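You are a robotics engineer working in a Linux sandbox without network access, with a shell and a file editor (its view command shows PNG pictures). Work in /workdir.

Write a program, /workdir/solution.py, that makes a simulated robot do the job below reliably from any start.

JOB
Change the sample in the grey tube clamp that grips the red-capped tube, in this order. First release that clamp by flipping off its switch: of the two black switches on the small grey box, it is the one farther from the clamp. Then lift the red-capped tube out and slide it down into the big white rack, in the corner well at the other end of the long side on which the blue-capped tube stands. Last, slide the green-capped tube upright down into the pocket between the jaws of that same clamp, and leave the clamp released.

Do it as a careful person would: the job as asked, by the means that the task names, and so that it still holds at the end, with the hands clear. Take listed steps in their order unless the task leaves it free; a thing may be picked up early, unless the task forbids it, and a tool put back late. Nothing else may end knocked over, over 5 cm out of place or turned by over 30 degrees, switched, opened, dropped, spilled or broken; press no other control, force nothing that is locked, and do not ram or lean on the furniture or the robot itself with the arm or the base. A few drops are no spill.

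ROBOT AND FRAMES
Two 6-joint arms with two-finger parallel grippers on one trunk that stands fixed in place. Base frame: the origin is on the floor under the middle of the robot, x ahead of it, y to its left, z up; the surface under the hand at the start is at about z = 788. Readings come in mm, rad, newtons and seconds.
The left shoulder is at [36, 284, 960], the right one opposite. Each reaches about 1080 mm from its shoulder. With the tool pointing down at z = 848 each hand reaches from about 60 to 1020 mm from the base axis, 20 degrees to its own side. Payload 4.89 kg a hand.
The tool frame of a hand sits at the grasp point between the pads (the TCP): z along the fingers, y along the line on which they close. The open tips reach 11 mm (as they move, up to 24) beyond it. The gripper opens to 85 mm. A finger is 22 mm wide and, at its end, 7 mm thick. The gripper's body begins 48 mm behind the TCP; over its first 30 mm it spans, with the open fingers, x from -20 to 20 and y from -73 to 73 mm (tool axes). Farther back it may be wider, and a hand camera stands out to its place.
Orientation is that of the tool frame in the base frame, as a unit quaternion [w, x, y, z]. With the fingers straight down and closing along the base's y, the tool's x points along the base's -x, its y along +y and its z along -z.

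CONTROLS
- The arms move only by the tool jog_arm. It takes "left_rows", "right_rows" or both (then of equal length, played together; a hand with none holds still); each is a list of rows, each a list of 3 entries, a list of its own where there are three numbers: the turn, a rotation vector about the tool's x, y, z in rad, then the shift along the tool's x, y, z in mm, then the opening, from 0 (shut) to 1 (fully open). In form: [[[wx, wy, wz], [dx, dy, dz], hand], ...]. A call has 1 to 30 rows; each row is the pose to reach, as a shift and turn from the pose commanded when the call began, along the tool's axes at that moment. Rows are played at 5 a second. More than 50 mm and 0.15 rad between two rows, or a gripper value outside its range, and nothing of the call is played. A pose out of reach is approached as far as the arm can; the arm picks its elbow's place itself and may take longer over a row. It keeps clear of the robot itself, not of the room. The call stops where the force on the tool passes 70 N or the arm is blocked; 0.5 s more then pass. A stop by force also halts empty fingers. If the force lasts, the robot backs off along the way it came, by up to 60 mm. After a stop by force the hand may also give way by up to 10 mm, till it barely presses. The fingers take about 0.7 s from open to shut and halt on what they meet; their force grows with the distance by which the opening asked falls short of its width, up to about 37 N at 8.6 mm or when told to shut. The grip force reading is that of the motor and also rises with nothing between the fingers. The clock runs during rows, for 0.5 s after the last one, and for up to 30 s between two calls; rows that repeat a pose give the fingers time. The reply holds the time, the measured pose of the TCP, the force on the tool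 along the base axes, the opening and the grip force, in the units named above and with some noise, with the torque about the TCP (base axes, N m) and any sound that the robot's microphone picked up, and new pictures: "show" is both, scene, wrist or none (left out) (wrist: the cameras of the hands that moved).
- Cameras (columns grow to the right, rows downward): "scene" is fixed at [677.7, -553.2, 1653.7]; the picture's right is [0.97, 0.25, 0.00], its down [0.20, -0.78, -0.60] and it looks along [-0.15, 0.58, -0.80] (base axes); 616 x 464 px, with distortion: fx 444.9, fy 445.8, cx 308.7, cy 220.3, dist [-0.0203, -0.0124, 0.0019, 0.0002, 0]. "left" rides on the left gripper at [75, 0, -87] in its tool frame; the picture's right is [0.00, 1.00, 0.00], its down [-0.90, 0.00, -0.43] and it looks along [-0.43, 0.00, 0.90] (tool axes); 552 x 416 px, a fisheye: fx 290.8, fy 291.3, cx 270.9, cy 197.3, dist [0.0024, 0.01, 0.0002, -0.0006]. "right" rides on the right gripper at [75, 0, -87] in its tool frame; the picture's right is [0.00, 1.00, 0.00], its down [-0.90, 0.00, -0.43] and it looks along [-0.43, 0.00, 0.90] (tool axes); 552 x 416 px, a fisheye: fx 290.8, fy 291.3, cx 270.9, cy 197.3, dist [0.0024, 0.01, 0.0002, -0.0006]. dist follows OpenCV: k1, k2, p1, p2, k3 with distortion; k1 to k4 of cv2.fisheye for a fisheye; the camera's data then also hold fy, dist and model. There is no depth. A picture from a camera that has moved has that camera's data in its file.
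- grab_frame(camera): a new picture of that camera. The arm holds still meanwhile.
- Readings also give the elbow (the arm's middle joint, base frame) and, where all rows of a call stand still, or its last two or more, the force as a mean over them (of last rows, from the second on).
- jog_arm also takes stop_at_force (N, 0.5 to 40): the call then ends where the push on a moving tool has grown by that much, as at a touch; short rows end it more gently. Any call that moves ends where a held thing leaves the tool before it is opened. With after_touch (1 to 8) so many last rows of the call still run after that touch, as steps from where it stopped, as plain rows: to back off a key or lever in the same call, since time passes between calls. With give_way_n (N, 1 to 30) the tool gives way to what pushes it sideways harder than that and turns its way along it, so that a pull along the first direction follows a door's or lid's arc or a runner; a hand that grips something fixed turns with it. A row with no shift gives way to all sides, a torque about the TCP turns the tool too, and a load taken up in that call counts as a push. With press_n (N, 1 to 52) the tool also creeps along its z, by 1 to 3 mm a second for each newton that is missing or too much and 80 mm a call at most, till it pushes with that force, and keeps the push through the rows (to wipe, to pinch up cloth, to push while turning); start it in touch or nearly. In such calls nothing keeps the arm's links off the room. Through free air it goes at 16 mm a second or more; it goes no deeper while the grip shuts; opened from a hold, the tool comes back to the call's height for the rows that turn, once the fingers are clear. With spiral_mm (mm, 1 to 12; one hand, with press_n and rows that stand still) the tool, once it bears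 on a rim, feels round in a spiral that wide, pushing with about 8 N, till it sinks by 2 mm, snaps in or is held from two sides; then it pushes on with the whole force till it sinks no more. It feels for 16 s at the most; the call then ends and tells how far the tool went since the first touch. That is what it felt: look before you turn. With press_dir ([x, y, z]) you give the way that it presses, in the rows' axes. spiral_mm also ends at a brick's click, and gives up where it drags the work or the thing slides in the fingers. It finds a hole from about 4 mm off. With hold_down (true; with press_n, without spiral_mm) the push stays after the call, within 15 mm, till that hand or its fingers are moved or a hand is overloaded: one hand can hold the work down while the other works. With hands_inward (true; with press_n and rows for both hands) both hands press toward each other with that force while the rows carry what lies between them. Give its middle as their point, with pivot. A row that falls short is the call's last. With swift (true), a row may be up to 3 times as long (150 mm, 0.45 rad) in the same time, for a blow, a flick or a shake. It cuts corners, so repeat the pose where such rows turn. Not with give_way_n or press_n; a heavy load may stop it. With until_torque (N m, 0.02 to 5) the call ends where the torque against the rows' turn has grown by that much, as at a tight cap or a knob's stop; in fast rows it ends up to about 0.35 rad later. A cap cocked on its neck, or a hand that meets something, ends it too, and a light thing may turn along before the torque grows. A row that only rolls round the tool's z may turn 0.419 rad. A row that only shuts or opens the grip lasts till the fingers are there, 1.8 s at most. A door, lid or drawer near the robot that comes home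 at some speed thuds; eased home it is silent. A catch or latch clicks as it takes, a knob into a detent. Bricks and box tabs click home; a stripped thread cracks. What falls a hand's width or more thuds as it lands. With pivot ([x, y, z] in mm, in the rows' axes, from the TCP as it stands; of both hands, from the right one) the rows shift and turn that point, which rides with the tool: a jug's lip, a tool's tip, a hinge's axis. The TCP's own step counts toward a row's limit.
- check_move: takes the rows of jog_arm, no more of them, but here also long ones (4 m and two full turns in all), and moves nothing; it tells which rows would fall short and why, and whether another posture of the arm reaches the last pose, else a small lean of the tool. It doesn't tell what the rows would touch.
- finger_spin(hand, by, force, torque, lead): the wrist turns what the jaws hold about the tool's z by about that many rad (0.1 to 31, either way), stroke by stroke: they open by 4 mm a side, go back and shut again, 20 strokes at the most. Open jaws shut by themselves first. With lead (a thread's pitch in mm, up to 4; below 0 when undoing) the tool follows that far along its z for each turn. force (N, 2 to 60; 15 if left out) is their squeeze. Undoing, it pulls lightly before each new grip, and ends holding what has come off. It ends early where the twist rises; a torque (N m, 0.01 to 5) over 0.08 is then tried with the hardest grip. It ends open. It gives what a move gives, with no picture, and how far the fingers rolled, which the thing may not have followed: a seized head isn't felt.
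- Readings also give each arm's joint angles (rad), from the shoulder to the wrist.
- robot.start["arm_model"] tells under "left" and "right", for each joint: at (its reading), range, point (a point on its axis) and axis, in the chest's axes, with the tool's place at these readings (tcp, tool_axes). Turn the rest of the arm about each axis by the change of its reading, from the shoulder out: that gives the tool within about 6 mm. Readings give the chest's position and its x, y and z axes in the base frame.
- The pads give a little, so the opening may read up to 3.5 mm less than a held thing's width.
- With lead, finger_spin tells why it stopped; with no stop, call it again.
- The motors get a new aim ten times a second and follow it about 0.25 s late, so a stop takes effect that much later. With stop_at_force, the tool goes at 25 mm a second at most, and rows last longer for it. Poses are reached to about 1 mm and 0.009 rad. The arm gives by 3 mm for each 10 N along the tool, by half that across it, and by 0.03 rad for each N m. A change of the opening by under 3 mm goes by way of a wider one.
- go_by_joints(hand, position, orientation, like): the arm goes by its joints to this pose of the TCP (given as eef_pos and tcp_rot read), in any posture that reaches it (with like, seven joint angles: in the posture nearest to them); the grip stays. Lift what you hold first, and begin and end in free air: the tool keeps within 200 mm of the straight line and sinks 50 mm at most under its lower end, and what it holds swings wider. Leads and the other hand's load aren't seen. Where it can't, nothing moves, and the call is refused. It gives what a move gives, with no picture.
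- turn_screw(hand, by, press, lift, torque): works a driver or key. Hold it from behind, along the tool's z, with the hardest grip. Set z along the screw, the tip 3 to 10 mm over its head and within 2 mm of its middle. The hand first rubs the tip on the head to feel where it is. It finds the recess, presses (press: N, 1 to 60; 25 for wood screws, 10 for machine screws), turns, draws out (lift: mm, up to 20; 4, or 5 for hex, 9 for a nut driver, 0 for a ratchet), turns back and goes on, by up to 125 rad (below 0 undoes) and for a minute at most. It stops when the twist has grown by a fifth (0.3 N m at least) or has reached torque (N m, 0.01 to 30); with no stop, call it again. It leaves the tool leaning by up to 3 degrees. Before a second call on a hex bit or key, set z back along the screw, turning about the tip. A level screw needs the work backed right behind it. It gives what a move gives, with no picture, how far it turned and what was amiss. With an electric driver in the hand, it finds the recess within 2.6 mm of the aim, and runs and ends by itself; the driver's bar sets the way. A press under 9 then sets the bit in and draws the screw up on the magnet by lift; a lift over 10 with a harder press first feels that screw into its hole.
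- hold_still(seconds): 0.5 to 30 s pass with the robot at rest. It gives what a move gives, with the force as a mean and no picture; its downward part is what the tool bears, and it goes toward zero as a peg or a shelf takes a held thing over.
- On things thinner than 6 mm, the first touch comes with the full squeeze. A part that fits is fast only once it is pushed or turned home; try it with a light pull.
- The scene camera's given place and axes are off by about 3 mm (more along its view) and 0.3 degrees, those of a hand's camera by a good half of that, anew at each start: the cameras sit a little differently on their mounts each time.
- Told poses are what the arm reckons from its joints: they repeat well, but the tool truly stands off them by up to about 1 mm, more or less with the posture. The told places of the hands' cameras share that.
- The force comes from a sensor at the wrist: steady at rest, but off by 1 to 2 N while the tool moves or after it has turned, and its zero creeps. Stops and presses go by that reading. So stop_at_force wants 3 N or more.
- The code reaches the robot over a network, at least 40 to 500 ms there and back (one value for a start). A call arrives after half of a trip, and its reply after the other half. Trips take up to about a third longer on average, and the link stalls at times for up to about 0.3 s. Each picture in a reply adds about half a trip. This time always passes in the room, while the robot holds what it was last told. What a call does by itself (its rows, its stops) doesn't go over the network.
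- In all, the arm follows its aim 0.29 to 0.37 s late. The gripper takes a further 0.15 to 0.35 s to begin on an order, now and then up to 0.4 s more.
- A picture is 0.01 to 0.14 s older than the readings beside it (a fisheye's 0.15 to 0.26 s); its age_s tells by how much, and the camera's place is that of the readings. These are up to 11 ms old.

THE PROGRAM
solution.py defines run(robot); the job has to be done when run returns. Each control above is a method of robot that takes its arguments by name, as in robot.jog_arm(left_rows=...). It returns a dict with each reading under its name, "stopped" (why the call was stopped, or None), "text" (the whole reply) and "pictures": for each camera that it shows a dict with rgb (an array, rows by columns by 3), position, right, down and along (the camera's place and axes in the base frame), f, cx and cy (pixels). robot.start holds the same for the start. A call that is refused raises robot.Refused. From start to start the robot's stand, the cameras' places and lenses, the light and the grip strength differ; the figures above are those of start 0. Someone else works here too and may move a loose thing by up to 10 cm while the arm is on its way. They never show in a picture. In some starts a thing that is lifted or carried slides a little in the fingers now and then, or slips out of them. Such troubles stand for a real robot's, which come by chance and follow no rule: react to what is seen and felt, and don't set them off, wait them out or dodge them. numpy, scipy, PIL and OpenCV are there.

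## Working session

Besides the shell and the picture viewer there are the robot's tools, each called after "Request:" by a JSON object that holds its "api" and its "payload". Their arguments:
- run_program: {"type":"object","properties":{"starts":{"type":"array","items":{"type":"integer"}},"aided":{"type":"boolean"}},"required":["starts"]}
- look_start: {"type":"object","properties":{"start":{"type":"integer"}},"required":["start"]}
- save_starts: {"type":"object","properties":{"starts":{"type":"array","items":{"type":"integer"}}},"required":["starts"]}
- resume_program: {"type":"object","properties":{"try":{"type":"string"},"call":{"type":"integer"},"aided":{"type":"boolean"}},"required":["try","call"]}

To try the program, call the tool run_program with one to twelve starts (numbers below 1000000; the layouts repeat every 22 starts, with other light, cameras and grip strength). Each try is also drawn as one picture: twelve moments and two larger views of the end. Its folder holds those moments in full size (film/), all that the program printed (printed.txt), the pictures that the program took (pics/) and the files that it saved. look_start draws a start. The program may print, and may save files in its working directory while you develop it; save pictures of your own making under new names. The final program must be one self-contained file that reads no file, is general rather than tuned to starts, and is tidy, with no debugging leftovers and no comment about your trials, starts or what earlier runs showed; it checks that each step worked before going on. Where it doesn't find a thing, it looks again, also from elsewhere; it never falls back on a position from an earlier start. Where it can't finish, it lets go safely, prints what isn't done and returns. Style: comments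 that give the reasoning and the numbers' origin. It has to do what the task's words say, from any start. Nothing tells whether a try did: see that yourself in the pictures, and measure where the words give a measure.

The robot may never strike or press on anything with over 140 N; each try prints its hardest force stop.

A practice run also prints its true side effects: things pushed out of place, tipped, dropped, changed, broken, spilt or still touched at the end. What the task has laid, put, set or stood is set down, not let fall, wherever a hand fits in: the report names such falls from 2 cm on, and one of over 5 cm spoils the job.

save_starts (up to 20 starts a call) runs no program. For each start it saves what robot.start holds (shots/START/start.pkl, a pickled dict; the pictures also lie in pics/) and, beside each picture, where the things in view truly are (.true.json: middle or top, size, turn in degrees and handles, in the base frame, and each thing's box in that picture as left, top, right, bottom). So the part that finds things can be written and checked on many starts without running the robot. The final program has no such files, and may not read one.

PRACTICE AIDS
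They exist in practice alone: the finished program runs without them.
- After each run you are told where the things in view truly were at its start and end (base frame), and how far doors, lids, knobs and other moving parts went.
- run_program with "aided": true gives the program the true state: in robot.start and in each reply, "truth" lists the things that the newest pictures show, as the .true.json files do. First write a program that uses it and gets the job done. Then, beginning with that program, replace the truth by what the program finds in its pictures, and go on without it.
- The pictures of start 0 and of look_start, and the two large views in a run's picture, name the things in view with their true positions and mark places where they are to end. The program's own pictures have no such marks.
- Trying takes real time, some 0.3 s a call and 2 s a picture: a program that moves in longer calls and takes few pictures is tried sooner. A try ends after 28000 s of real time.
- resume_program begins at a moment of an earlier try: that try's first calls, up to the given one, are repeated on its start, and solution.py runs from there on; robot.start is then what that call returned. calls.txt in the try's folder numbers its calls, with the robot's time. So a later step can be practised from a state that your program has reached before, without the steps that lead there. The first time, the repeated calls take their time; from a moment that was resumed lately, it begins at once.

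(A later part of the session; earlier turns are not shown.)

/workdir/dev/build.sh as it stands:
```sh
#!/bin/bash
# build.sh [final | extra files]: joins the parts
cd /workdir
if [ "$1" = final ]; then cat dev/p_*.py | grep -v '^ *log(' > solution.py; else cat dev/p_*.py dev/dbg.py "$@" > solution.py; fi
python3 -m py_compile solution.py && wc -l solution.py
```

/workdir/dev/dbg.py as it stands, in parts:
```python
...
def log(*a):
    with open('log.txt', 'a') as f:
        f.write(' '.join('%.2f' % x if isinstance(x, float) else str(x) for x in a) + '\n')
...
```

Request:
{"api": "run_program", "payload": {"starts": [14,15,16,17], "aided": true}}

```text
start 14: the program ran to its end; ended at 170 s after 105 calls; force stops 0; side effects: none; picture: runs/009_start14/film.png
truly, at the start (base frame, mm): tube clamp switch middle [511.0, 211.0, 824.0], turned to 24.0 degrees (shut 0.0, open 24.0); sample tube middle [687.0, -312.0, 837.0], turned -108.0 degrees; rack well A12 top [682.0, -233.0, 805.0], turned -90.0 degrees; sample tube middle [753.0, -115.0, 833.0], turned -90.0 degrees; tube clamp pocket top [688.0, -312.0, 804.0], turned -90.0 degrees; fresh tip middle [680.0, -529.0, 878.0], turned -90.0 degrees; fresh tip middle [689.0, -529.0, 878.0], turned -90.0 degrees; fresh tip middle [680.0, -538.0, 878.0], turned -90.0 degrees; fresh tip middle [698.0, -529.0, 878.0], turned -90.0 degrees; fresh tip middle [689.0, -538.0, 878.0], turned -90.0 degrees; fresh tip middle [680.0, -547.0, 878.0], turned -90.0 degrees; tube cap middle [687.0, -312.0, 861.0], turned -108.0 degrees; fresh tip middle [698.0, -538.0, 878.0], turned -90.0 degrees; fresh tip middle [707.0, -529.0, 878.0], turned -90.0 degrees; fresh tip middle [689.0, -547.0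, 878.0], turned -90.0 degrees; side clamp switch middle [509.0, 169.0, 824.0], turned to -0.0 degrees (shut 0.0, open 24.0)
truly, at the end (base frame, mm): tube clamp switch middle [509.0, 211.0, 824.0], turned to -0.0 degrees (shut 0.0, open 24.0); sample tube middle [682.0, -233.0, 833.0], turned -108.0 degrees; rack well A12 top [682.0, -233.0, 805.0], turned -90.0 degrees; sample tube middle [687.0, -311.0, 832.0], turned -90.0 degrees; tube clamp pocket top [688.0, -312.0, 804.0], turned -90.0 degrees; tube cap middle [687.0, -311.0, 856.0], turned -90.0 degrees; tube cap middle [682.0, -233.0, 857.0], turned -108.0 degrees; clamp jaw middle [699.0, -296.0, 837.0], slid to -0.0 (shut 0.0, open 7.0); clamp jaw middle [699.0, -327.0, 837.0], slid to -0.0 (shut 0.0, open 7.0); large well block middle [711.0, -440.0, 808.0], turned -90.0 degrees; fresh tip middle [689.0, -529.0, 878.0], turned -90.0 degrees; fresh tip middle [680.0, -529.0, 878.0], turned -90.0 degrees; fresh tip middle [698.0, -529.0, 878.0], turned -90.0 degrees; fresh tip middle [707.0, -529.0, 878.0], turned -90.0 degrees; fresh tip middle [716.0, -529.0, 878.0], turned -90.0 degrees; fresh tip middle [725.0, -529.0, 878.0], turned -90.0 degrees
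truly, parts that move: tube clamp switch turns from 0 (shut) to 24 (open) degrees: 24 at the start, -0 to 24 on the way, -0 at the end; side clamp switch turns from 0 (shut) to 24 (open) degrees: -0 at the start, -0 to -0 on the way, -0 at the end; clamp jaw slides from 0 (shut) to 7 (open) mm: 4.4 at the start, -0 to 4.6 on the way, -0 at the end; side clamp jaw slides from 0 (shut) to 7 (open) mm: -0 at the start, -0 to -0 on the way, -0 at the end; warmer switch turns from 0 (shut) to 24 (open) degrees: -0 at the start, -0 to -0 on the way, -0 at the end; warmer dial turns from 0 (shut) to 180 (open) degrees: -0 at the start, -0 to -0 on the way, -0 at the end

start 15: the program ran to its end; ended at 122 s after 66 calls; force stops 0; side effects: none; picture: runs/009_start15/film.png
truly, at the start (base frame, mm): tube clamp switch middle [511.0, 211.0, 824.0], turned to 24.0 degrees (shut 0.0, open 24.0); sample tube middle [687.0, -312.0, 837.0], turned -108.0 degrees; rack well A12 top [682.0, -233.0, 805.0], turned -90.0 degrees; sample tube middle [753.0, -115.0, 833.0], turned -90.0 degrees; tube clamp pocket top [688.0, -312.0, 804.0], turned -90.0 degrees; side clamp switch middle [509.0, 169.0, 824.0], turned to -0.0 degrees (shut 0.0, open 24.0); tube cap middle [683.0, 26.0, 857.0], turned -90.0 degrees; warmer switch middle [582.0, 295.0, 837.0], turned to -0.0 degrees (shut 0.0, open 24.0); tube cap middle [687.0, -312.0, 861.0], turned -108.0 degrees; sample tube middle [683.0, 26.0, 833.0], turned -90.0 degrees; warmer dial middle [583.0, 349.0, 845.0], turned to -0.0 degrees (shut 0.0, open 180.0); narrow tube rack middle [650.0, -31.0, 820.0], turned -90.0 degrees; clamp jaw middle [699.0, -300.0, 837.0], slid to 4.5 (shut 0.0, open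 7.0); clamp jaw middle [699.0, -323.0, 837.0], slid to 4.5 (shut 0.0, open 7.0); block warmer middle [637.0, 323.0, 830.0], turned -90.0 degrees; blue tube rack middle [475.0, 340.0, 804.0], turned -90.0 degrees
truly, at the end (base frame, mm): tube clamp switch middle [509.0, 211.0, 824.0], turned to -0.0 degrees (shut 0.0, open 24.0); sample tube middle [683.0, -233.0, 833.0], turned -108.0 degrees; rack well A12 top [682.0, -233.0, 805.0], turned -90.0 degrees; sample tube middle [687.0, -312.0, 832.0], turned -90.0 degrees; tube clamp pocket top [688.0, -312.0, 804.0], turned -90.0 degrees; tube cap middle [687.0, -312.0, 856.0], turned -90.0 degrees; tube cap middle [683.0, -233.0, 857.0], turned -108.0 degrees; clamp jaw middle [699.0, -327.0, 837.0], slid to -0.0 (shut 0.0, open 7.0); clamp jaw middle [699.0, -296.0, 837.0], slid to -0.0 (shut 0.0, open 7.0); large well block middle [711.0, -440.0, 808.0], turned -90.0 degrees; fresh tip middle [689.0, -529.0, 878.0], turned -90.0 degrees; fresh tip middle [680.0, -529.0, 878.0], turned -90.0 degrees; fresh tip middle [698.0, -529.0, 878.0], turned -90.0 degrees; fresh tip middle [707.0, -529.0, 878.0], turned -90.0 degrees; fresh tip middle [716.0, -529.0, 878.0], turned -90.0 degrees; fresh tip middle [725.0, -529.0, 878.0], turned -90.0 degrees
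truly, parts that move: tube clamp switch turns from 0 (shut) to 24 (open) degrees: 24 at the start, -0 to 24 on the way, -0 at the end; side clamp switch turns from 0 (shut) to 24 (open) degrees: -0 at the start, -0 to -0 on the way, -0 at the end; warmer switch turns from 0 (shut) to 24 (open) degrees: -0 at the start, -0 to -0 on the way, -0 at the end; warmer dial turns from 0 (shut) to 180 (open) degrees: -0 at the start, -0 to -0 on the way, -0 at the end; clamp jaw slides from 0 (shut) to 7 (open) mm: 4.5 at the start, -0 to 4.7 on the way, -0 at the end; side clamp jaw slides from 0 (shut) to 7 (open) mm: -0 at the start, -0 to -0 on the way, -0 at the end

start 16: the program ran to its end; ended at 128 s after 69 calls; force stops 0; side effects: none; picture: runs/009_start16/film.png
truly, at the start (base frame, mm): tube clamp switch middle [511.0, 211.0, 824.0], turned to 24.0 degrees (shut 0.0, open 24.0); sample tube middle [687.0, -312.0, 837.0], turned -108.0 degrees; rack well A12 top [682.0, -233.0, 805.0], turned -90.0 degrees; tube clamp pocket top [688.0, -312.0, 804.0], turned -90.0 degrees; side clamp switch middle [509.0, 169.0, 824.0], turned to -0.0 degrees (shut 0.0, open 24.0); warmer switch middle [582.0, 295.0, 837.0], turned to -0.0 degrees (shut 0.0, open 24.0); warmer dial middle [583.0, 349.0, 845.0], turned to -0.0 degrees (shut 0.0, open 180.0); tube cap middle [682.0, 26.0, 857.0], turned -90.0 degrees; block warmer middle [637.0, 324.0, 830.0], turned -90.0 degrees; blue tube rack middle [475.0, 340.0, 804.0], turned -90.0 degrees; tube cap middle [687.0, -312.0, 861.0], turned -108.0 degrees; mixer cup middle [653.0, 465.0, 884.0], slid to -0.0 (shut 0.0, open 4.0); mixer switch middle [578.0, 435.0, 831.0], turned to -0.0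 degrees (shut 0.0, open 24.0); block warmer plug middle [833.0, 300.0, 893.0], turned -90.0 degrees; narrow tube rack middle [650.0, -31.0, 820.0], turned -90.0 degrees; fresh tip middle [680.0, -529.0, 878.0], turned -90.0 degrees
truly, at the end (base frame, mm): tube clamp switch middle [509.0, 211.0, 824.0], turned to 0.1 degrees (shut 0.0, open 24.0); sample tube middle [683.0, -233.0, 833.0], turned -108.0 degrees; rack well A12 top [683.0, -233.0, 805.0], turned -90.0 degrees; sample tube middle [687.0, -311.0, 832.0], turned -90.0 degrees; tube clamp pocket top [688.0, -312.0, 804.0], turned -90.0 degrees; tube cap middle [687.0, -311.0, 856.0], turned -90.0 degrees; tube cap middle [683.0, -233.0, 857.0], turned -108.0 degrees; clamp jaw middle [699.0, -296.0, 837.0], slid to -0.0 (shut 0.0, open 7.0); clamp jaw middle [699.0, -327.0, 837.0], slid to -0.0 (shut 0.0, open 7.0); large well block middle [711.0, -440.0, 808.0], turned -90.0 degrees; fresh tip middle [689.0, -529.0, 878.0], turned -90.0 degrees; fresh tip middle [680.0, -529.0, 878.0], turned -90.0 degrees; fresh tip middle [698.0, -529.0, 878.0], turned -90.0 degrees; fresh tip middle [707.0, -529.0, 878.0], turned -90.0 degrees; fresh tip middle [716.0, -529.0, 878.0], turned -90.0 degrees; fresh tip middle [725.0, -529.0, 878.0], turned -90.0 degrees
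truly, parts that move: tube clamp switch turns from 0 (shut) to 24 (open) degrees: 24 at the start, 0.1 to 24 on the way, 0.1 at the end; side clamp switch turns from 0 (shut) to 24 (open) degrees: -0 at the start, -0 to -0 on the way, -0 at the end; warmer switch turns from 0 (shut) to 24 (open) degrees: -0 at the start, -0 to -0 on the way, -0 at the end; warmer dial turns from 0 (shut) to 180 (open) degrees: -0 at the start, -0 to -0 on the way, -0 at the end; mixer cup slides from 0 (shut) to 4 (open) mm: -0 at the start, -0 to -0 on the way, -0 at the end; mixer switch turns from 0 (shut) to 24 (open) degrees: -0 at the start, -0 to -0 on the way, -0 at the end; clamp jaw slides from 0 (shut) to 7 (open) mm: 4.4 at the start, -0 to 4.7 on the way, -0 at the end; side clamp jaw slides from 0 (shut) to 7 (open) mm: -0 at the start, -0 to -0 on the way, -0 at the end

start 17: the program ran to its end; ended at 132 s after 69 calls; force stops 0; side effects: none; picture: runs/009_start17/film.png
truly, at the start (base frame, mm): tube clamp switch middle [511.0, 211.0, 824.0], turned to 24.0 degrees (shut 0.0, open 24.0); sample tube middle [687.0, -311.0, 837.0], turned -108.0 degrees; rack well A12 top [682.0, -233.0, 805.0], turned -90.0 degrees; sample tube middle [753.0, -115.0, 833.0], turned -90.0 degrees; tube clamp pocket top [688.0, -312.0, 804.0], turned -90.0 degrees; side clamp switch middle [509.0, 169.0, 824.0], turned to -0.0 degrees (shut 0.0, open 24.0); warmer switch middle [582.0, 295.0, 837.0], turned to -0.0 degrees (shut 0.0, open 24.0); tube cap middle [682.0, 26.0, 857.0], turned -90.0 degrees; warmer dial middle [583.0, 349.0, 845.0], turned to -0.0 degrees (shut 0.0, open 180.0); sample tube middle [682.0, 26.0, 833.0], turned -90.0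 degrees; tube cap middle [687.0, -311.0, 861.0], turned -108.0 degrees; block warmer middle [637.0, 324.0, 830.0], turned -90.0 degrees; blue tube rack middle [475.0, 340.0, 804.0], turned -90.0 degrees; narrow tube rack middle [650.0, -31.0, 820.0], turned -90.0 degrees; clamp jaw middle [699.0, -300.0, 837.0], slid to 4.4 (shut 0.0, open 7.0); clamp jaw middle [699.0, -323.0, 837.0], slid to 4.4 (shut 0.0, open 7.0)
truly, at the end (base frame, mm): tube clamp switch middle [509.0, 211.0, 824.0], turned to -0.0 degrees (shut 0.0, open 24.0); sample tube middle [682.0, -234.0, 833.0], turned -108.0 degrees; rack well A12 top [683.0, -233.0, 805.0], turned -90.0 degrees; sample tube middle [688.0, -312.0, 832.0], turned -90.0 degrees; tube clamp pocket top [688.0, -312.0, 804.0], turned -90.0 degrees; tube cap middle [688.0, -312.0, 856.0], turned -90.0 degrees; tube cap middle [682.0, -234.0, 857.0], turned -108.0 degrees; clamp jaw middle [699.0, -296.0, 837.0], slid to -0.0 (shut 0.0, open 7.0); clamp jaw middle [699.0, -327.0, 837.0], slid to -0.0 (shut 0.0, open 7.0); large well block middle [711.0, -440.0, 808.0], turned -90.0 degrees; fresh tip middle [689.0, -529.0, 878.0], turned -90.0 degrees; fresh tip middle [680.0, -529.0, 878.0], turned -90.0 degrees; fresh tip middle [698.0, -529.0, 878.0], turned -90.0 degrees; fresh tip middle [707.0, -529.0, 878.0], turned -90.0 degrees; fresh tip middle [716.0, -529.0, 878.0], turned -90.0 degrees; fresh tip middle [725.0, -529.0, 878.0], turned -90.0 degrees
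truly, parts that move: tube clamp switch turns from 0 (shut) to 24 (open) degrees: 24 at the start, -0 to 24 on the way, -0 at the end; side clamp switch turns from 0 (shut) to 24 (open) degrees: -0 at the start, -0 to -0 on the way, -0 at the end; warmer switch turns from 0 (shut) to 24 (open) degrees: -0 at the start, -0 to -0 on the way, -0 at the end; warmer dial turns from 0 (shut) to 180 (open) degrees: -0 at the start, -0 to -0 on the way, -0 at the end; clamp jaw slides from 0 (shut) to 7 (open) mm: 4.4 at the start, -0 to 4.5 on the way, -0 at the end; side clamp jaw slides from 0 (shut) to 7 (open) mm: -0 at the start, -0 to -0 on the way, -0 at the end
```

```bash
cd /workdir
for d in runs/009_*; do echo $d; grep -v "^  \." $d/log.txt | cut -c1-170; done
```

```text
runs/009_start14
survey 96 0.87 [504.  184.5 826. ]
calib [-0.26  1.26  1.16  0.   -0.   -0.  ] 0.15 along 0.89 [-0.37 -0.62 -0.26] rack [ 765.88 -103.84  840.8 ]
wells [11  7] [5 4] [0 7] [ 687.83 -311.4   861.8 ]
cap 0 [ 688.14 -311.72  862.88] 0.19
switch 0.81 [507.1 211.3 826. ] [504.1 211.1 826. ] 3.00
cap 0 [ 687.73 -311.97  857.62] 0.25
grip [-0.13  0.57 13.98] 18.30 [  1.64  -0.1  -16.26] 0.29
carried 18.30 [  2.47  -0.65 -17.78] 0.38
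pecks 8 [-1.23  0.71 -5.71]
seated [ -1.03   0.91 -34.31]
placed [-0.08  0.45 15.04] 0.10
pocket [ 0.5 -0.1  0. ] 1.00
cap 1 [ 753.84 -115.58  857.76] 0.14
grip [ 0.26 -0.52 14.44] 19.10 [  0.94  -0.27 -16.17] 0.21
carried 19.10 [  0.71  -0.45 -15.96] 0.21
pecks 0 [-0.44  0.37 -6.34]
seated [ -0.14   0.87 -17.74]
placed [ 0.14  1.1  33.01] 0.10
runs/009_start15
survey 97 0.89 [507.  190.5 826. ]
calib [ 1.37  0.19 -1.61 -0.    0.    0.  ] 0.13 along -1.54 [ 0.22  1.06 -0.09] rack [ 765.25 -103.66  840.36]
wells [11  7] [5 4] [0 7] [ 688.05 -312.16  861.36]
cap 0 [ 688.76 -311.28  860.95] 0.21
switch 0.79 [504.1 212.  826. ] [501.5 212.2 826. ] 2.60
cap 0 [ 688.32 -311.38  855.81] 0.25
grip [ 0.28 -0.22 13.79] 18.40 [  0.85   0.58 -15.1 ] 0.23
carried 18.40 [  1.63   0.37 -16.17] 0.28
pecks 0 [ 0.44 -0.12 -5.61]
seated [  0.54  -0.02 -35.31]
placed [ 1.36  0.07 15.28] 0.10
pocket [-0.6 -0.3  0. ] 0.97
cap 1 [ 753.96 -115.34  856.71] 0.19
grip [-0.76 -0.16 14.49] 19.20 [  1.35   0.45 -14.89] 0.28
carried 19.20 [  1.32   0.2  -15.18] 0.21
pecks 0 [ 0.3  -0.17 -5.85]
seated [  0.3   -0.27 -18.45]
placed [ 0.29  0.23 32.73] 0.19
runs/009_start16
survey 92 0.90 [510.  184.5 826. ]
calib [-0.03  0.59  2.15  0.    0.    0.  ] 0.24 along 1.96 [-0.06 -1.34 -0.11] rack [ 765.32 -103.48  840.82]
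wells [11  7] [5 4] [0 7] [ 688.04 -311.9   861.82]
cap 0 [ 688.27 -310.97  862.09] 0.25
switch 0.85 [506.1 211.7 826. ] [503.7 210.5 826. ] 2.40
cap 0 [ 688.13 -310.9   857.24] 0.34
grip [-0.23 -0.1  13.16] 18.30 [  1.47   0.58 -15.35] 0.25
carried 18.30 [  2.91   0.56 -17.52] 0.31
pecks 0 [ 0.18  0.12 -5.09]
seated [  0.38   0.12 -34.39]
placed [ 1.44 -0.09 14.64] 0.11
pocket [ 0.5 -0.1  0. ] 1.00
cap 1 [ 753.96 -115.07  857.31] 0.18
grip [ 0.34 -0.13 13.79] 19.10 [  1.6    0.64 -16.08] 0.38
carried 19.10 [  1.07   1.04 -15.5 ] 0.32
pecks 0 [-0.56 -0.28 -6.01]
seated [ -0.76   0.02 -18.21]
placed [-0.42  0.39 32.36] 0.11
runs/009_start17
survey 94 0.87 [507.  187.5 826. ]
calib [ 0.66 -0.18  0.58 -0.    0.    0.  ] 0.10 along 0.60 [-0.23 -0.41 -0.27] rack [ 765.38 -102.91  841.25]
wells [11  7] [5 4] [0 7] [ 687.89 -311.5   862.25]
cap 0 [ 688.25 -310.59  862.19] 0.20
switch 0.80 [502.6 211.3 826. ] [499.8 210.9 826. ] 2.80
cap 0 [ 688.23 -310.47  862.25] 0.22
grip [-0.43  0.17 13.95] 18.70 [  1.51   0.62 -16.1 ] 0.19
carried 18.70 [  1.79   0.91 -16.58] 0.15
pecks 0 [ 0.05  0.12 -5.88]
seated [  0.45  -0.38 -34.28]
placed [ 0.71 -0.61 15.81] 0.10
pocket [0.3 0.3 0. ] 0.98
cap 1 [ 753.45 -114.37  857.96] 0.17
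grip [ 0.15 -0.23 13.94] 19.10 [  0.51   0.83 -14.89] 0.21
carried 19.10 [  0.86   1.37 -14.95] 0.17
pecks 0 [-0.55  0.04 -6.39]
seated [  0.05  -0.86 -18.19]
placed [ 0.09 -0.23 33.17] 0.12
```

```bash
cd /workdir/dev && wc -l p_*.py dbg.py build.sh && cat p_1cam.py p_2rack.py
```

```text
  101 p_1cam.py
  153 p_2rack.py
   84 p_3cap.py
   38 p_4sw.py
   69 p_5hand.py
  162 p_6job.py
   31 dbg.py
    5 build.sh
  643 total
import cv2
import numpy as np
from scipy import ndimage
from scipy.optimize import least_squares
from scipy.spatial import cKDTree
from scipy.spatial.transform import Rotation

BENCH_Z = 788.0
RACK_Z = BENCH_Z + 52.0
PITCH = 23.5
WELL_R = 8.6
COLUMNS, ROWS = 12, 8
UP = np.array([0.0, 0.0, 1.0])


def turn(rotvec):
    return Rotation.from_rotvec(rotvec).as_matrix()


def unit(v):
    return v / np.linalg.norm(v, axis=-1, keepdims=True)


def sample(image, pixels):
    """Bilinear values of a one-channel image at pixels (..., 2)."""
    return ndimage.map_coordinates(image, [pixels[..., 1], pixels[..., 0]], order=1, mode="nearest")


class View:
    """A picture with its camera. `mount` is the correction of the camera's told place:
    a shift and a rotation vector, both in the camera's own axes."""

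    def __init__(self, picture, mount=None):
        self.rgb = np.asarray(picture["rgb"], np.float32)
        self.grey = self.rgb.mean(axis=2)
        self.told_origin = np.asarray(picture["position"], float)
        axes = np.column_stack([picture["right"], picture["down"], picture["along"]])
        self.told_axes = Rotation.from_matrix(axes).as_matrix()
        self.focal = np.array([picture["f"], picture.get("fy", picture["f"])], float)
        self.centre = np.array([picture["cx"], picture["cy"]], float)
        self.dist = np.asarray(picture.get("dist", np.zeros(5)), float)
        self.fisheye = picture.get("model") == "fisheye"
        self.set_mount(np.zeros(6) if mount is None else mount)

    def set_mount(self, mount):
        self.origin = self.told_origin + self.told_axes @ mount[:3]
        self.axes = self.told_axes @ turn(mount[3:])

    def _fisheye_gain(self, angle):
        return 1 + sum(k * angle ** (2 * i + 2) for i, k in enumerate(self.dist[:4]))

    def _distort(self, flat):
        k1, k2, p1, p2, k3 = self.dist
        x, y = flat[..., 0], flat[..., 1]
        r2 = np.minimum(x * x + y * y, 1.5)  # the polynomial folds back outside the picture
        gain = 1 + r2 * (k1 + r2 * (k2 + r2 * k3))
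        return np.stack([x * gain + 2 * p1 * x * y + p2 * (r2 + 2 * x * x),
                         y * gain + 2 * p2 * x * y + p1 * (r2 + 2 * y * y)], axis=-1)

    def project(self, points):
        local = (np.asarray(points, float) - self.origin) @ self.axes
        if self.fisheye:
            side = np.linalg.norm(local[..., :2], axis=-1, keepdims=True) + 1e-9
            angle = np.arctan2(side, local[..., 2:])
            flat = local[..., :2] / side * angle * self._fisheye_gain(np.minimum(angle, 1.5))
        else:
            flat = self._distort(local[..., :2] / np.maximum(local[..., 2:], 1.0))
        return flat * self.focal + self.centre

    def rays(self, pixels):
        """Unit directions (base frame) through pixels."""
        seen = (np.asarray(pixels, float) - self.centre) / self.focal
        if self.fisheye:
            side = np.linalg.norm(seen, axis=-1, keepdims=True) + 1e-9
            angle = side
            for _ in range(6):
                angle = side / self._fisheye_gain(angle)
            local = np.concatenate([seen / side * np.sin(angle), np.cos(angle)], axis=-1)
        else:
            flat = seen
            for _ in range(6):
                flat = flat + seen - self._distort(flat)
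            local = unit(np.concatenate([flat, np.ones_like(flat[..., :1])], axis=-1))
        return local @ self.axes.T

    def on_level(self, pixels, z):
        """Where the rays through pixels meet the level plane at height z."""
        rays = self.rays(pixels)
        return self.origin + rays * (z - self.origin[2]) / np.minimum(rays[..., 2:], -1e-3)

    def inside(self, pixels, margin=2):
        size = np.array(self.grey.shape[::-1])
        return np.all((pixels >= margin) & (pixels <= size - 1 - margin), axis=-1)

    def plan(self, middle, half, step):
        """The picture redrawn to scale on the level plane through `middle`.
        Gives the grey values and each one's place; rows run along x, columns along y."""
        x, y = (np.arange(-h, h + step / 2, step) for h in half)
        places = np.stack(np.broadcast_arrays(x[:, None], y[None, :], 0.0), axis=-1) + middle
        pixels = self.project(places)
        return np.where(self.inside(pixels), sample(self.grey, pixels), 0).astype(np.float32), places


def match(plan, template):
    """Normalised correlation of a template, at its middle, with each place of a plan.
    Places with next to no contrast score nothing."""
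    rows, cols = template.shape
    padded = cv2.copyMakeBorder(plan, rows // 2, rows // 2, cols // 2, cols // 2, cv2.BORDER_REPLICATE)
    score = cv2.matchTemplate(padded, template, cv2.TM_CCOEFF_NORMED)
    spread = cv2.blur(plan * plan, (cols, rows)) - cv2.blur(plan, (cols, rows)) ** 2
    return np.where(spread > 25, score, 0)


def well_lattice(view, middle, half):
    """The largest group of dark, well-sized discs that lie on a square lattice of the rack's pitch.
    Gives their places and their whole-number lattice indices."""
    step = 1.0
    plan, places = view.plan(middle, half, step)
    span = np.arange(-12, 13) * step
    disc = np.clip(np.hypot(*np.meshgrid(span, span)) - WELL_R + 0.5, 0, 1).astype(np.float32)
    score = match(plan, disc)
    spots = places[(score > 0.6) & (score == ndimage.maximum_filter(score, 15))]
    tree = cKDTree(spots[:, :2])
    pairs = tree.query_pairs(1.15 * PITCH, output_type="ndarray")
    if len(pairs) == 0:
        return np.zeros((0, 3)), np.zeros((0, 2), int)
    links = spots[pairs[:, 1], :2] - spots[pairs[:, 0], :2]
    yaw = np.angle(np.exp(4j * np.arctan2(links[:, 1], links[:, 0])).sum()) / 4
    axes = turn(yaw * UP)[:2, :2] * np.median(np.linalg.norm(links, axis=1))
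    best, taken = {}, set()
    for seed in range(len(spots)):
        if seed in taken:
            continue
        group, queue = {seed: np.zeros(2, int)}, [seed]
        while queue:
            here = queue.pop()
            for move in np.array([[1, 0], [-1, 0], [0, 1], [0, -1]]):
                miss, there = tree.query(spots[here, :2] + axes @ move)
                if miss < 3.5 and there not in group:
                    group[there] = group[here] + move
                    queue.append(there)
        taken.update(group)
        best = max(best, group, key=len)
    return spots[list(best)], np.array(list(best.values()))


class Rack:
    """The rack's top face: the middle of its wells, and axes with x along its long side."""

    ALL = np.array([(column, row) for column in range(COLUMNS) for row in range(ROWS)])

    def __init__(self, middle, axes):
        self.middle, self.axes = middle, axes

    def well(self, index):
        offset = (np.asarray(index) - [(COLUMNS - 1) / 2, (ROWS - 1) / 2]) * PITCH
        return self.middle + offset @ self.axes[:, :2].T

    def nearest_well(self, point):
        misses = np.linalg.norm((self.well(self.ALL) - point)[:, :2], axis=1)
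        return self.ALL[misses.argmin()], misses.min()

    def moved(self, change):
        return Rack(self.middle + change[:3], turn(change[3:]) @ self.axes)


def find_rack(view, near):
    """The rack, if the picture shows enough of it to count its wells from edge to edge."""
    spots, index = well_lattice(view, near, (230, 230))
    if len(spots) < 60:
        return None
    best = None
    for swap in (False, True):  # the long side may run along either lattice axis
        turned = np.column_stack([index[:, 1], -index[:, 0]]) if swap else index
        low, high = turned.min(axis=0), turned.max(axis=0)
        for column in range(low[0], high[0] - COLUMNS + 2):
            for row in range(low[1], high[1] - ROWS + 2):
                own = turned - [column, row]
                keep = np.all((own >= 0) & (own < [COLUMNS, ROWS]), axis=1)
                if best is None or keep.sum() > len(best[0]):
                    best = own[keep], spots[keep]
    if best is None:
        return None
    index, spots = best
    edges = [index[:, 0] == 0, index[:, 0] == COLUMNS - 1, index[:, 1] == 0, index[:, 1] == ROWS - 1]
    if min(edge.sum() for edge in edges) < 3:
        return None
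    model = Rack(np.zeros(3), np.eye(3)).well(index)
    a, b = ((p - p.mean(axis=0)) @ [1, 1j, 0] for p in (model, spots))
    axes = turn(np.angle(np.vdot(a, b)) * UP)
    return Rack(spots.mean(axis=0) - axes @ model.mean(axis=0), axes)


def well_centres(view, rack):
    """Indices and pixels of the centres of those wells whose rims are plainly seen within
    about 3 mm of where `rack` has them. A rim is the steepest rise from dark to white."""
    angles = np.linspace(0, 2 * np.pi, 32, endpoint=False)
    spokes = np.column_stack([np.cos(angles), np.sin(angles)])
    design = np.column_stack([spokes, np.ones(len(spokes))])
    outward = spokes @ rack.axes[:, :2].T
    found, pixels = [], []
    for index in Rack.ALL:
        centre = rack.well(index)
        sight = centre - view.origin
        if -sight[2] < 0.55 * np.linalg.norm(sight):  # too slanted for a sharp rim
            continue
        for reach in (4.0, 2.0):
            radii = WELL_R + np.arange(-reach, reach + 0.01, 0.1)
            spoke_pixels = view.project(centre + outward[:, None] * radii[:, None])
            values = sample(view.grey, spoke_pixels)
            rise = ndimage.gaussian_filter1d(values, 5, axis=1, order=1, mode="nearest")
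            rim = radii[rise.argmax(axis=1)]
            weights = np.ones(len(rim))
            for _ in range(4):
                circle = np.linalg.lstsq(design * weights[:, None], rim * weights, rcond=None)[0]
                misses = design @ circle - rim
                weights = 1 / np.sqrt(1 + (misses / 0.3) ** 2)
            centre = centre + rack.axes[:, :2] @ circle[:2]
        contrast = np.percentile(values[:, -1] - values[:, 0], 10)
        if (view.inside(spoke_pixels).all() and contrast > 15 and abs(circle[2] - WELL_R) < 0.7
                and np.percentile(np.abs(misses), 90) < 0.5):
            found.append(index)
            pixels.append(view.project(centre))
    return np.array(found, int).reshape(-1, 2), np.array(pixels).reshape(-1, 2)


def fit_rack(view, rack):
    """The rack's pose refined in one picture, or None if its wells are not where expected."""
    for _ in range(2):
        index, pixels = well_centres(view, rack)
        if len(index) < 10:
            return None
        fit = least_squares(lambda change: (view.project(rack.moved(change).well(index)) - pixels).ravel(),
                            np.zeros(6), loss="soft_l1", f_scale=0.3, x_scale=[1, 1, 1, 0.01, 0.01, 0.01])
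        rack = rack.moved(fit.x)
    rack.dbg = (len(index), np.sqrt(np.mean(fit.fun ** 2)))
    return rack if np.median(np.abs(fit.fun)) < 0.5 else None


def calibrate_mount(views, racks):
    """The camera's true place on the hand, from pictures of the rack taken while only the wrist rolls:
    the right mount is the one with which the rack stays put. Gives it with the misfit in pixels."""
    seen = [well_centres(view, rack) for view, rack in zip(views, racks)]

    def misses(values):
        rack, parts = racks[0].moved(values[6:]), []
        for view, (index, pixels) in zip(views, seen):
            view.set_mount(values[:6])
            parts.append((view.project(rack.well(index)) - pixels).ravel())
        return np.concatenate(parts + [values[:3] / 2.0, values[3:6] / 0.003])

    fit = least_squares(misses, np.zeros(12), loss="soft_l1", f_scale=0.5, x_scale=([1] * 3 + [0.01] * 3) * 2)
    misses(fit.x)
    return fit.x[:6], np.sqrt(np.mean(fit.fun ** 2))
```

```bash
cd /workdir/dev && cat p_3cap.py p_4sw.py
```

```text
CAP_R, CAP_H = 9.5, 12.4
POCKET_R = 8.6
RED, GREEN, BLUE = 0, 1, 2


def colourfulness(view, colour):
    """By how much a colour's channel tops the other two, once the camera's cast is taken out."""
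    pale = view.rgb[(view.grey > 60) & (view.grey < 230)]
    cast = np.median(pale / pale.mean(axis=1, keepdims=True), axis=0) if len(pale) else 1.0
    rgb = view.rgb / cast
    others = np.delete(rgb, colour, axis=2)
    return np.maximum(rgb[..., colour] - others.max(axis=2), 0)


def cap_spots(view, colour, z):
    """Places on level z of the patches that have a cap's colour, size and compact shape."""
    strength = ndimage.gaussian_filter(colourfulness(view, colour), 0.8)
    mask = (strength > 12) & (strength > 0.22 * view.rgb[..., colour])
    labels, _ = ndimage.label(ndimage.binary_opening(mask, iterations=2))
    spots = []
    for number, box in enumerate(ndimage.find_objects(labels), 1):
        own = np.where(labels[box] == number, strength[box], 0)
        rows, cols = np.nonzero(own > 0.35 * own.max())  # without its faint mirror images in steel
        pixels = np.column_stack([cols + box[1].start, rows + box[0].start])
        if len(pixels) < 20:
            continue
        place = view.on_level(pixels.mean(axis=0), z)
        across = view.rays(pixels) * np.linalg.norm(place - view.origin)
        short, long = 4 * np.sqrt(np.linalg.eigvalsh(np.cov(across.T))[1:])
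        if short > 11 and long < 30:
            spots.append(place)
    return spots


def cap_rims(centre, axis):
    """Points on the two circular edges of a cap."""
    first = unit(np.cross(axis, np.eye(3)[np.abs(axis).argmin()]))
    angles = np.linspace(0, 2 * np.pi, 72, endpoint=False)[:, None]
    ring = CAP_R * (np.cos(angles) * first + np.sin(angles) * np.cross(axis, first))
    return centre + np.concatenate([ring + axis * CAP_H / 2, ring - axis * CAP_H / 2])


def fit_cap(views, colour, guess, axis=UP, height_doubt=5.0):
    """The middle of a cap, by fitting a cylinder's outline to the edge of its colour in each picture.
    Gives it with the misfit in pixels; that is infinite where there is no cap."""
    angles = np.linspace(0, 2 * np.pi, 40, endpoint=False)
    normals = np.column_stack([np.cos(angles), np.sin(angles)])
    strengths = [colourfulness(view, colour) for view in views]
    centre = np.array(guess, float)
    for reach in (9.0, 5.0, 3.0):
        steps = np.arange(-reach, reach + 0.01, 0.1)
        edges, falls = [], []
        for view, strength in zip(views, strengths):
            rims = view.project(cap_rims(centre, axis))
            outline = rims[(rims @ normals.T).argmax(axis=0)]
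            values = sample(strength, outline[:, None] + normals[:, None] * steps[:, None])
            fall = -ndimage.gaussian_filter1d(values, 8, axis=1, order=1, mode="nearest")
            edges.append((outline * normals).sum(axis=1) + steps[fall.argmax(axis=1)])
            falls.append(np.median(values[:, 0] - values[:, -1]))

        def misses(place):
            parts = [(view.project(cap_rims(place, axis)) @ normals.T).max(axis=0) - edge
                     for view, edge in zip(views, edges)]
            return np.concatenate(parts + [[(place[2] - guess[2]) / height_doubt]])

        fit = least_squares(misses, centre, loss="cauchy", f_scale=reach / 6)
        centre = fit.x
    return centre, np.median(np.abs(fit.fun)) if min(falls) > 8 else np.inf


def fit_pocket(view, guess):
    """The centre of the pocket's mouth near `guess`, with the share of its rim that is seen.
    The rim is a rise from the dark hole to the steel around it."""
    angles = np.linspace(0, 2 * np.pi, 60, endpoint=False)
    outward = np.column_stack([np.cos(angles), np.sin(angles), np.zeros(len(angles))])
    span = np.arange(-2.5, 2.51, 0.1)
    centres = guess + np.array([(x, y, 0) for x in span for y in span])
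    smooth = ndimage.gaussian_filter(view.grey, 0.6)
    inner, outer = (sample(smooth, view.project(centres[:, None] + outward * (POCKET_R + side)))
                    for side in (-0.4, 0.4))
    steps = np.maximum(outer - inner, 0)
    best = np.sqrt(steps).mean(axis=1).argmax()  # the root keeps glints from ruling
    return centres[best], np.mean(steps[best] > 3)

ROCKER_GAP = 42.0
ROCKER_Z = BENCH_Z + 38.0


def find_switch_box(view, middle, half):
    """The best match for the box's lid: two black rockers on grey beside a white label.
    Gives its score, the point between the rockers and the direction toward the label."""
    step = 1.5
    plan, places = view.plan(middle, half, step)
    plan = np.sqrt(plan) * 16  # evens out glare and shade
    span = np.arange(-34, 35) * step
    x, y = np.meshgrid(span, span, indexing="ij")
    best = (0.0, None, None)
    for yaw in np.radians(np.arange(0, 360, 6)):
        along, across = x * np.cos(yaw) + y * np.sin(yaw), np.abs(y * np.cos(yaw) - x * np.sin(yaw))
        lid = ((across < 40) & (along > -20) & (along < 31)).astype(np.float32)
        rockers = (np.abs(along) < 11) & (np.abs(across - ROCKER_GAP / 2) < 7)
        template = 0.7 * (along > 20) - rockers
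        template = ((template - template[lid > 0].mean()) * lid).astype(np.float32)
        mean, square = (cv2.filter2D(image, -1, lid / lid.sum()) for image in (plan, plan * plan))
        spread = np.sqrt(np.maximum(square - mean ** 2, 25) * lid.sum())
        score = cv2.filter2D(plan, -1, template / np.linalg.norm(template)) / spread
        at = np.unravel_index(score.argmax(), score.shape)
        if score[at] > best[0]:
            best = (float(score[at]), places[at], np.array([np.cos(yaw), np.sin(yaw), 0.0]))
    return best


def find_off_mark(view, rocker):
    """The place of the white O on the rocker whose middle is about at `rocker`, or None."""
    step = 0.2
    plan, places = view.plan(rocker, (13, 13), step)
    span = np.arange(-22, 23) * step
    ring = np.exp(-((np.hypot(*np.meshgrid(span, span)) - 2.4) / 0.8) ** 2).astype(np.float32)
    score = match(plan, ring)
    find_off_mark.dbg = score.max()
    return places[np.unravel_index(score.argmax(), score.shape)] if score.max() > 0.6 else None
```

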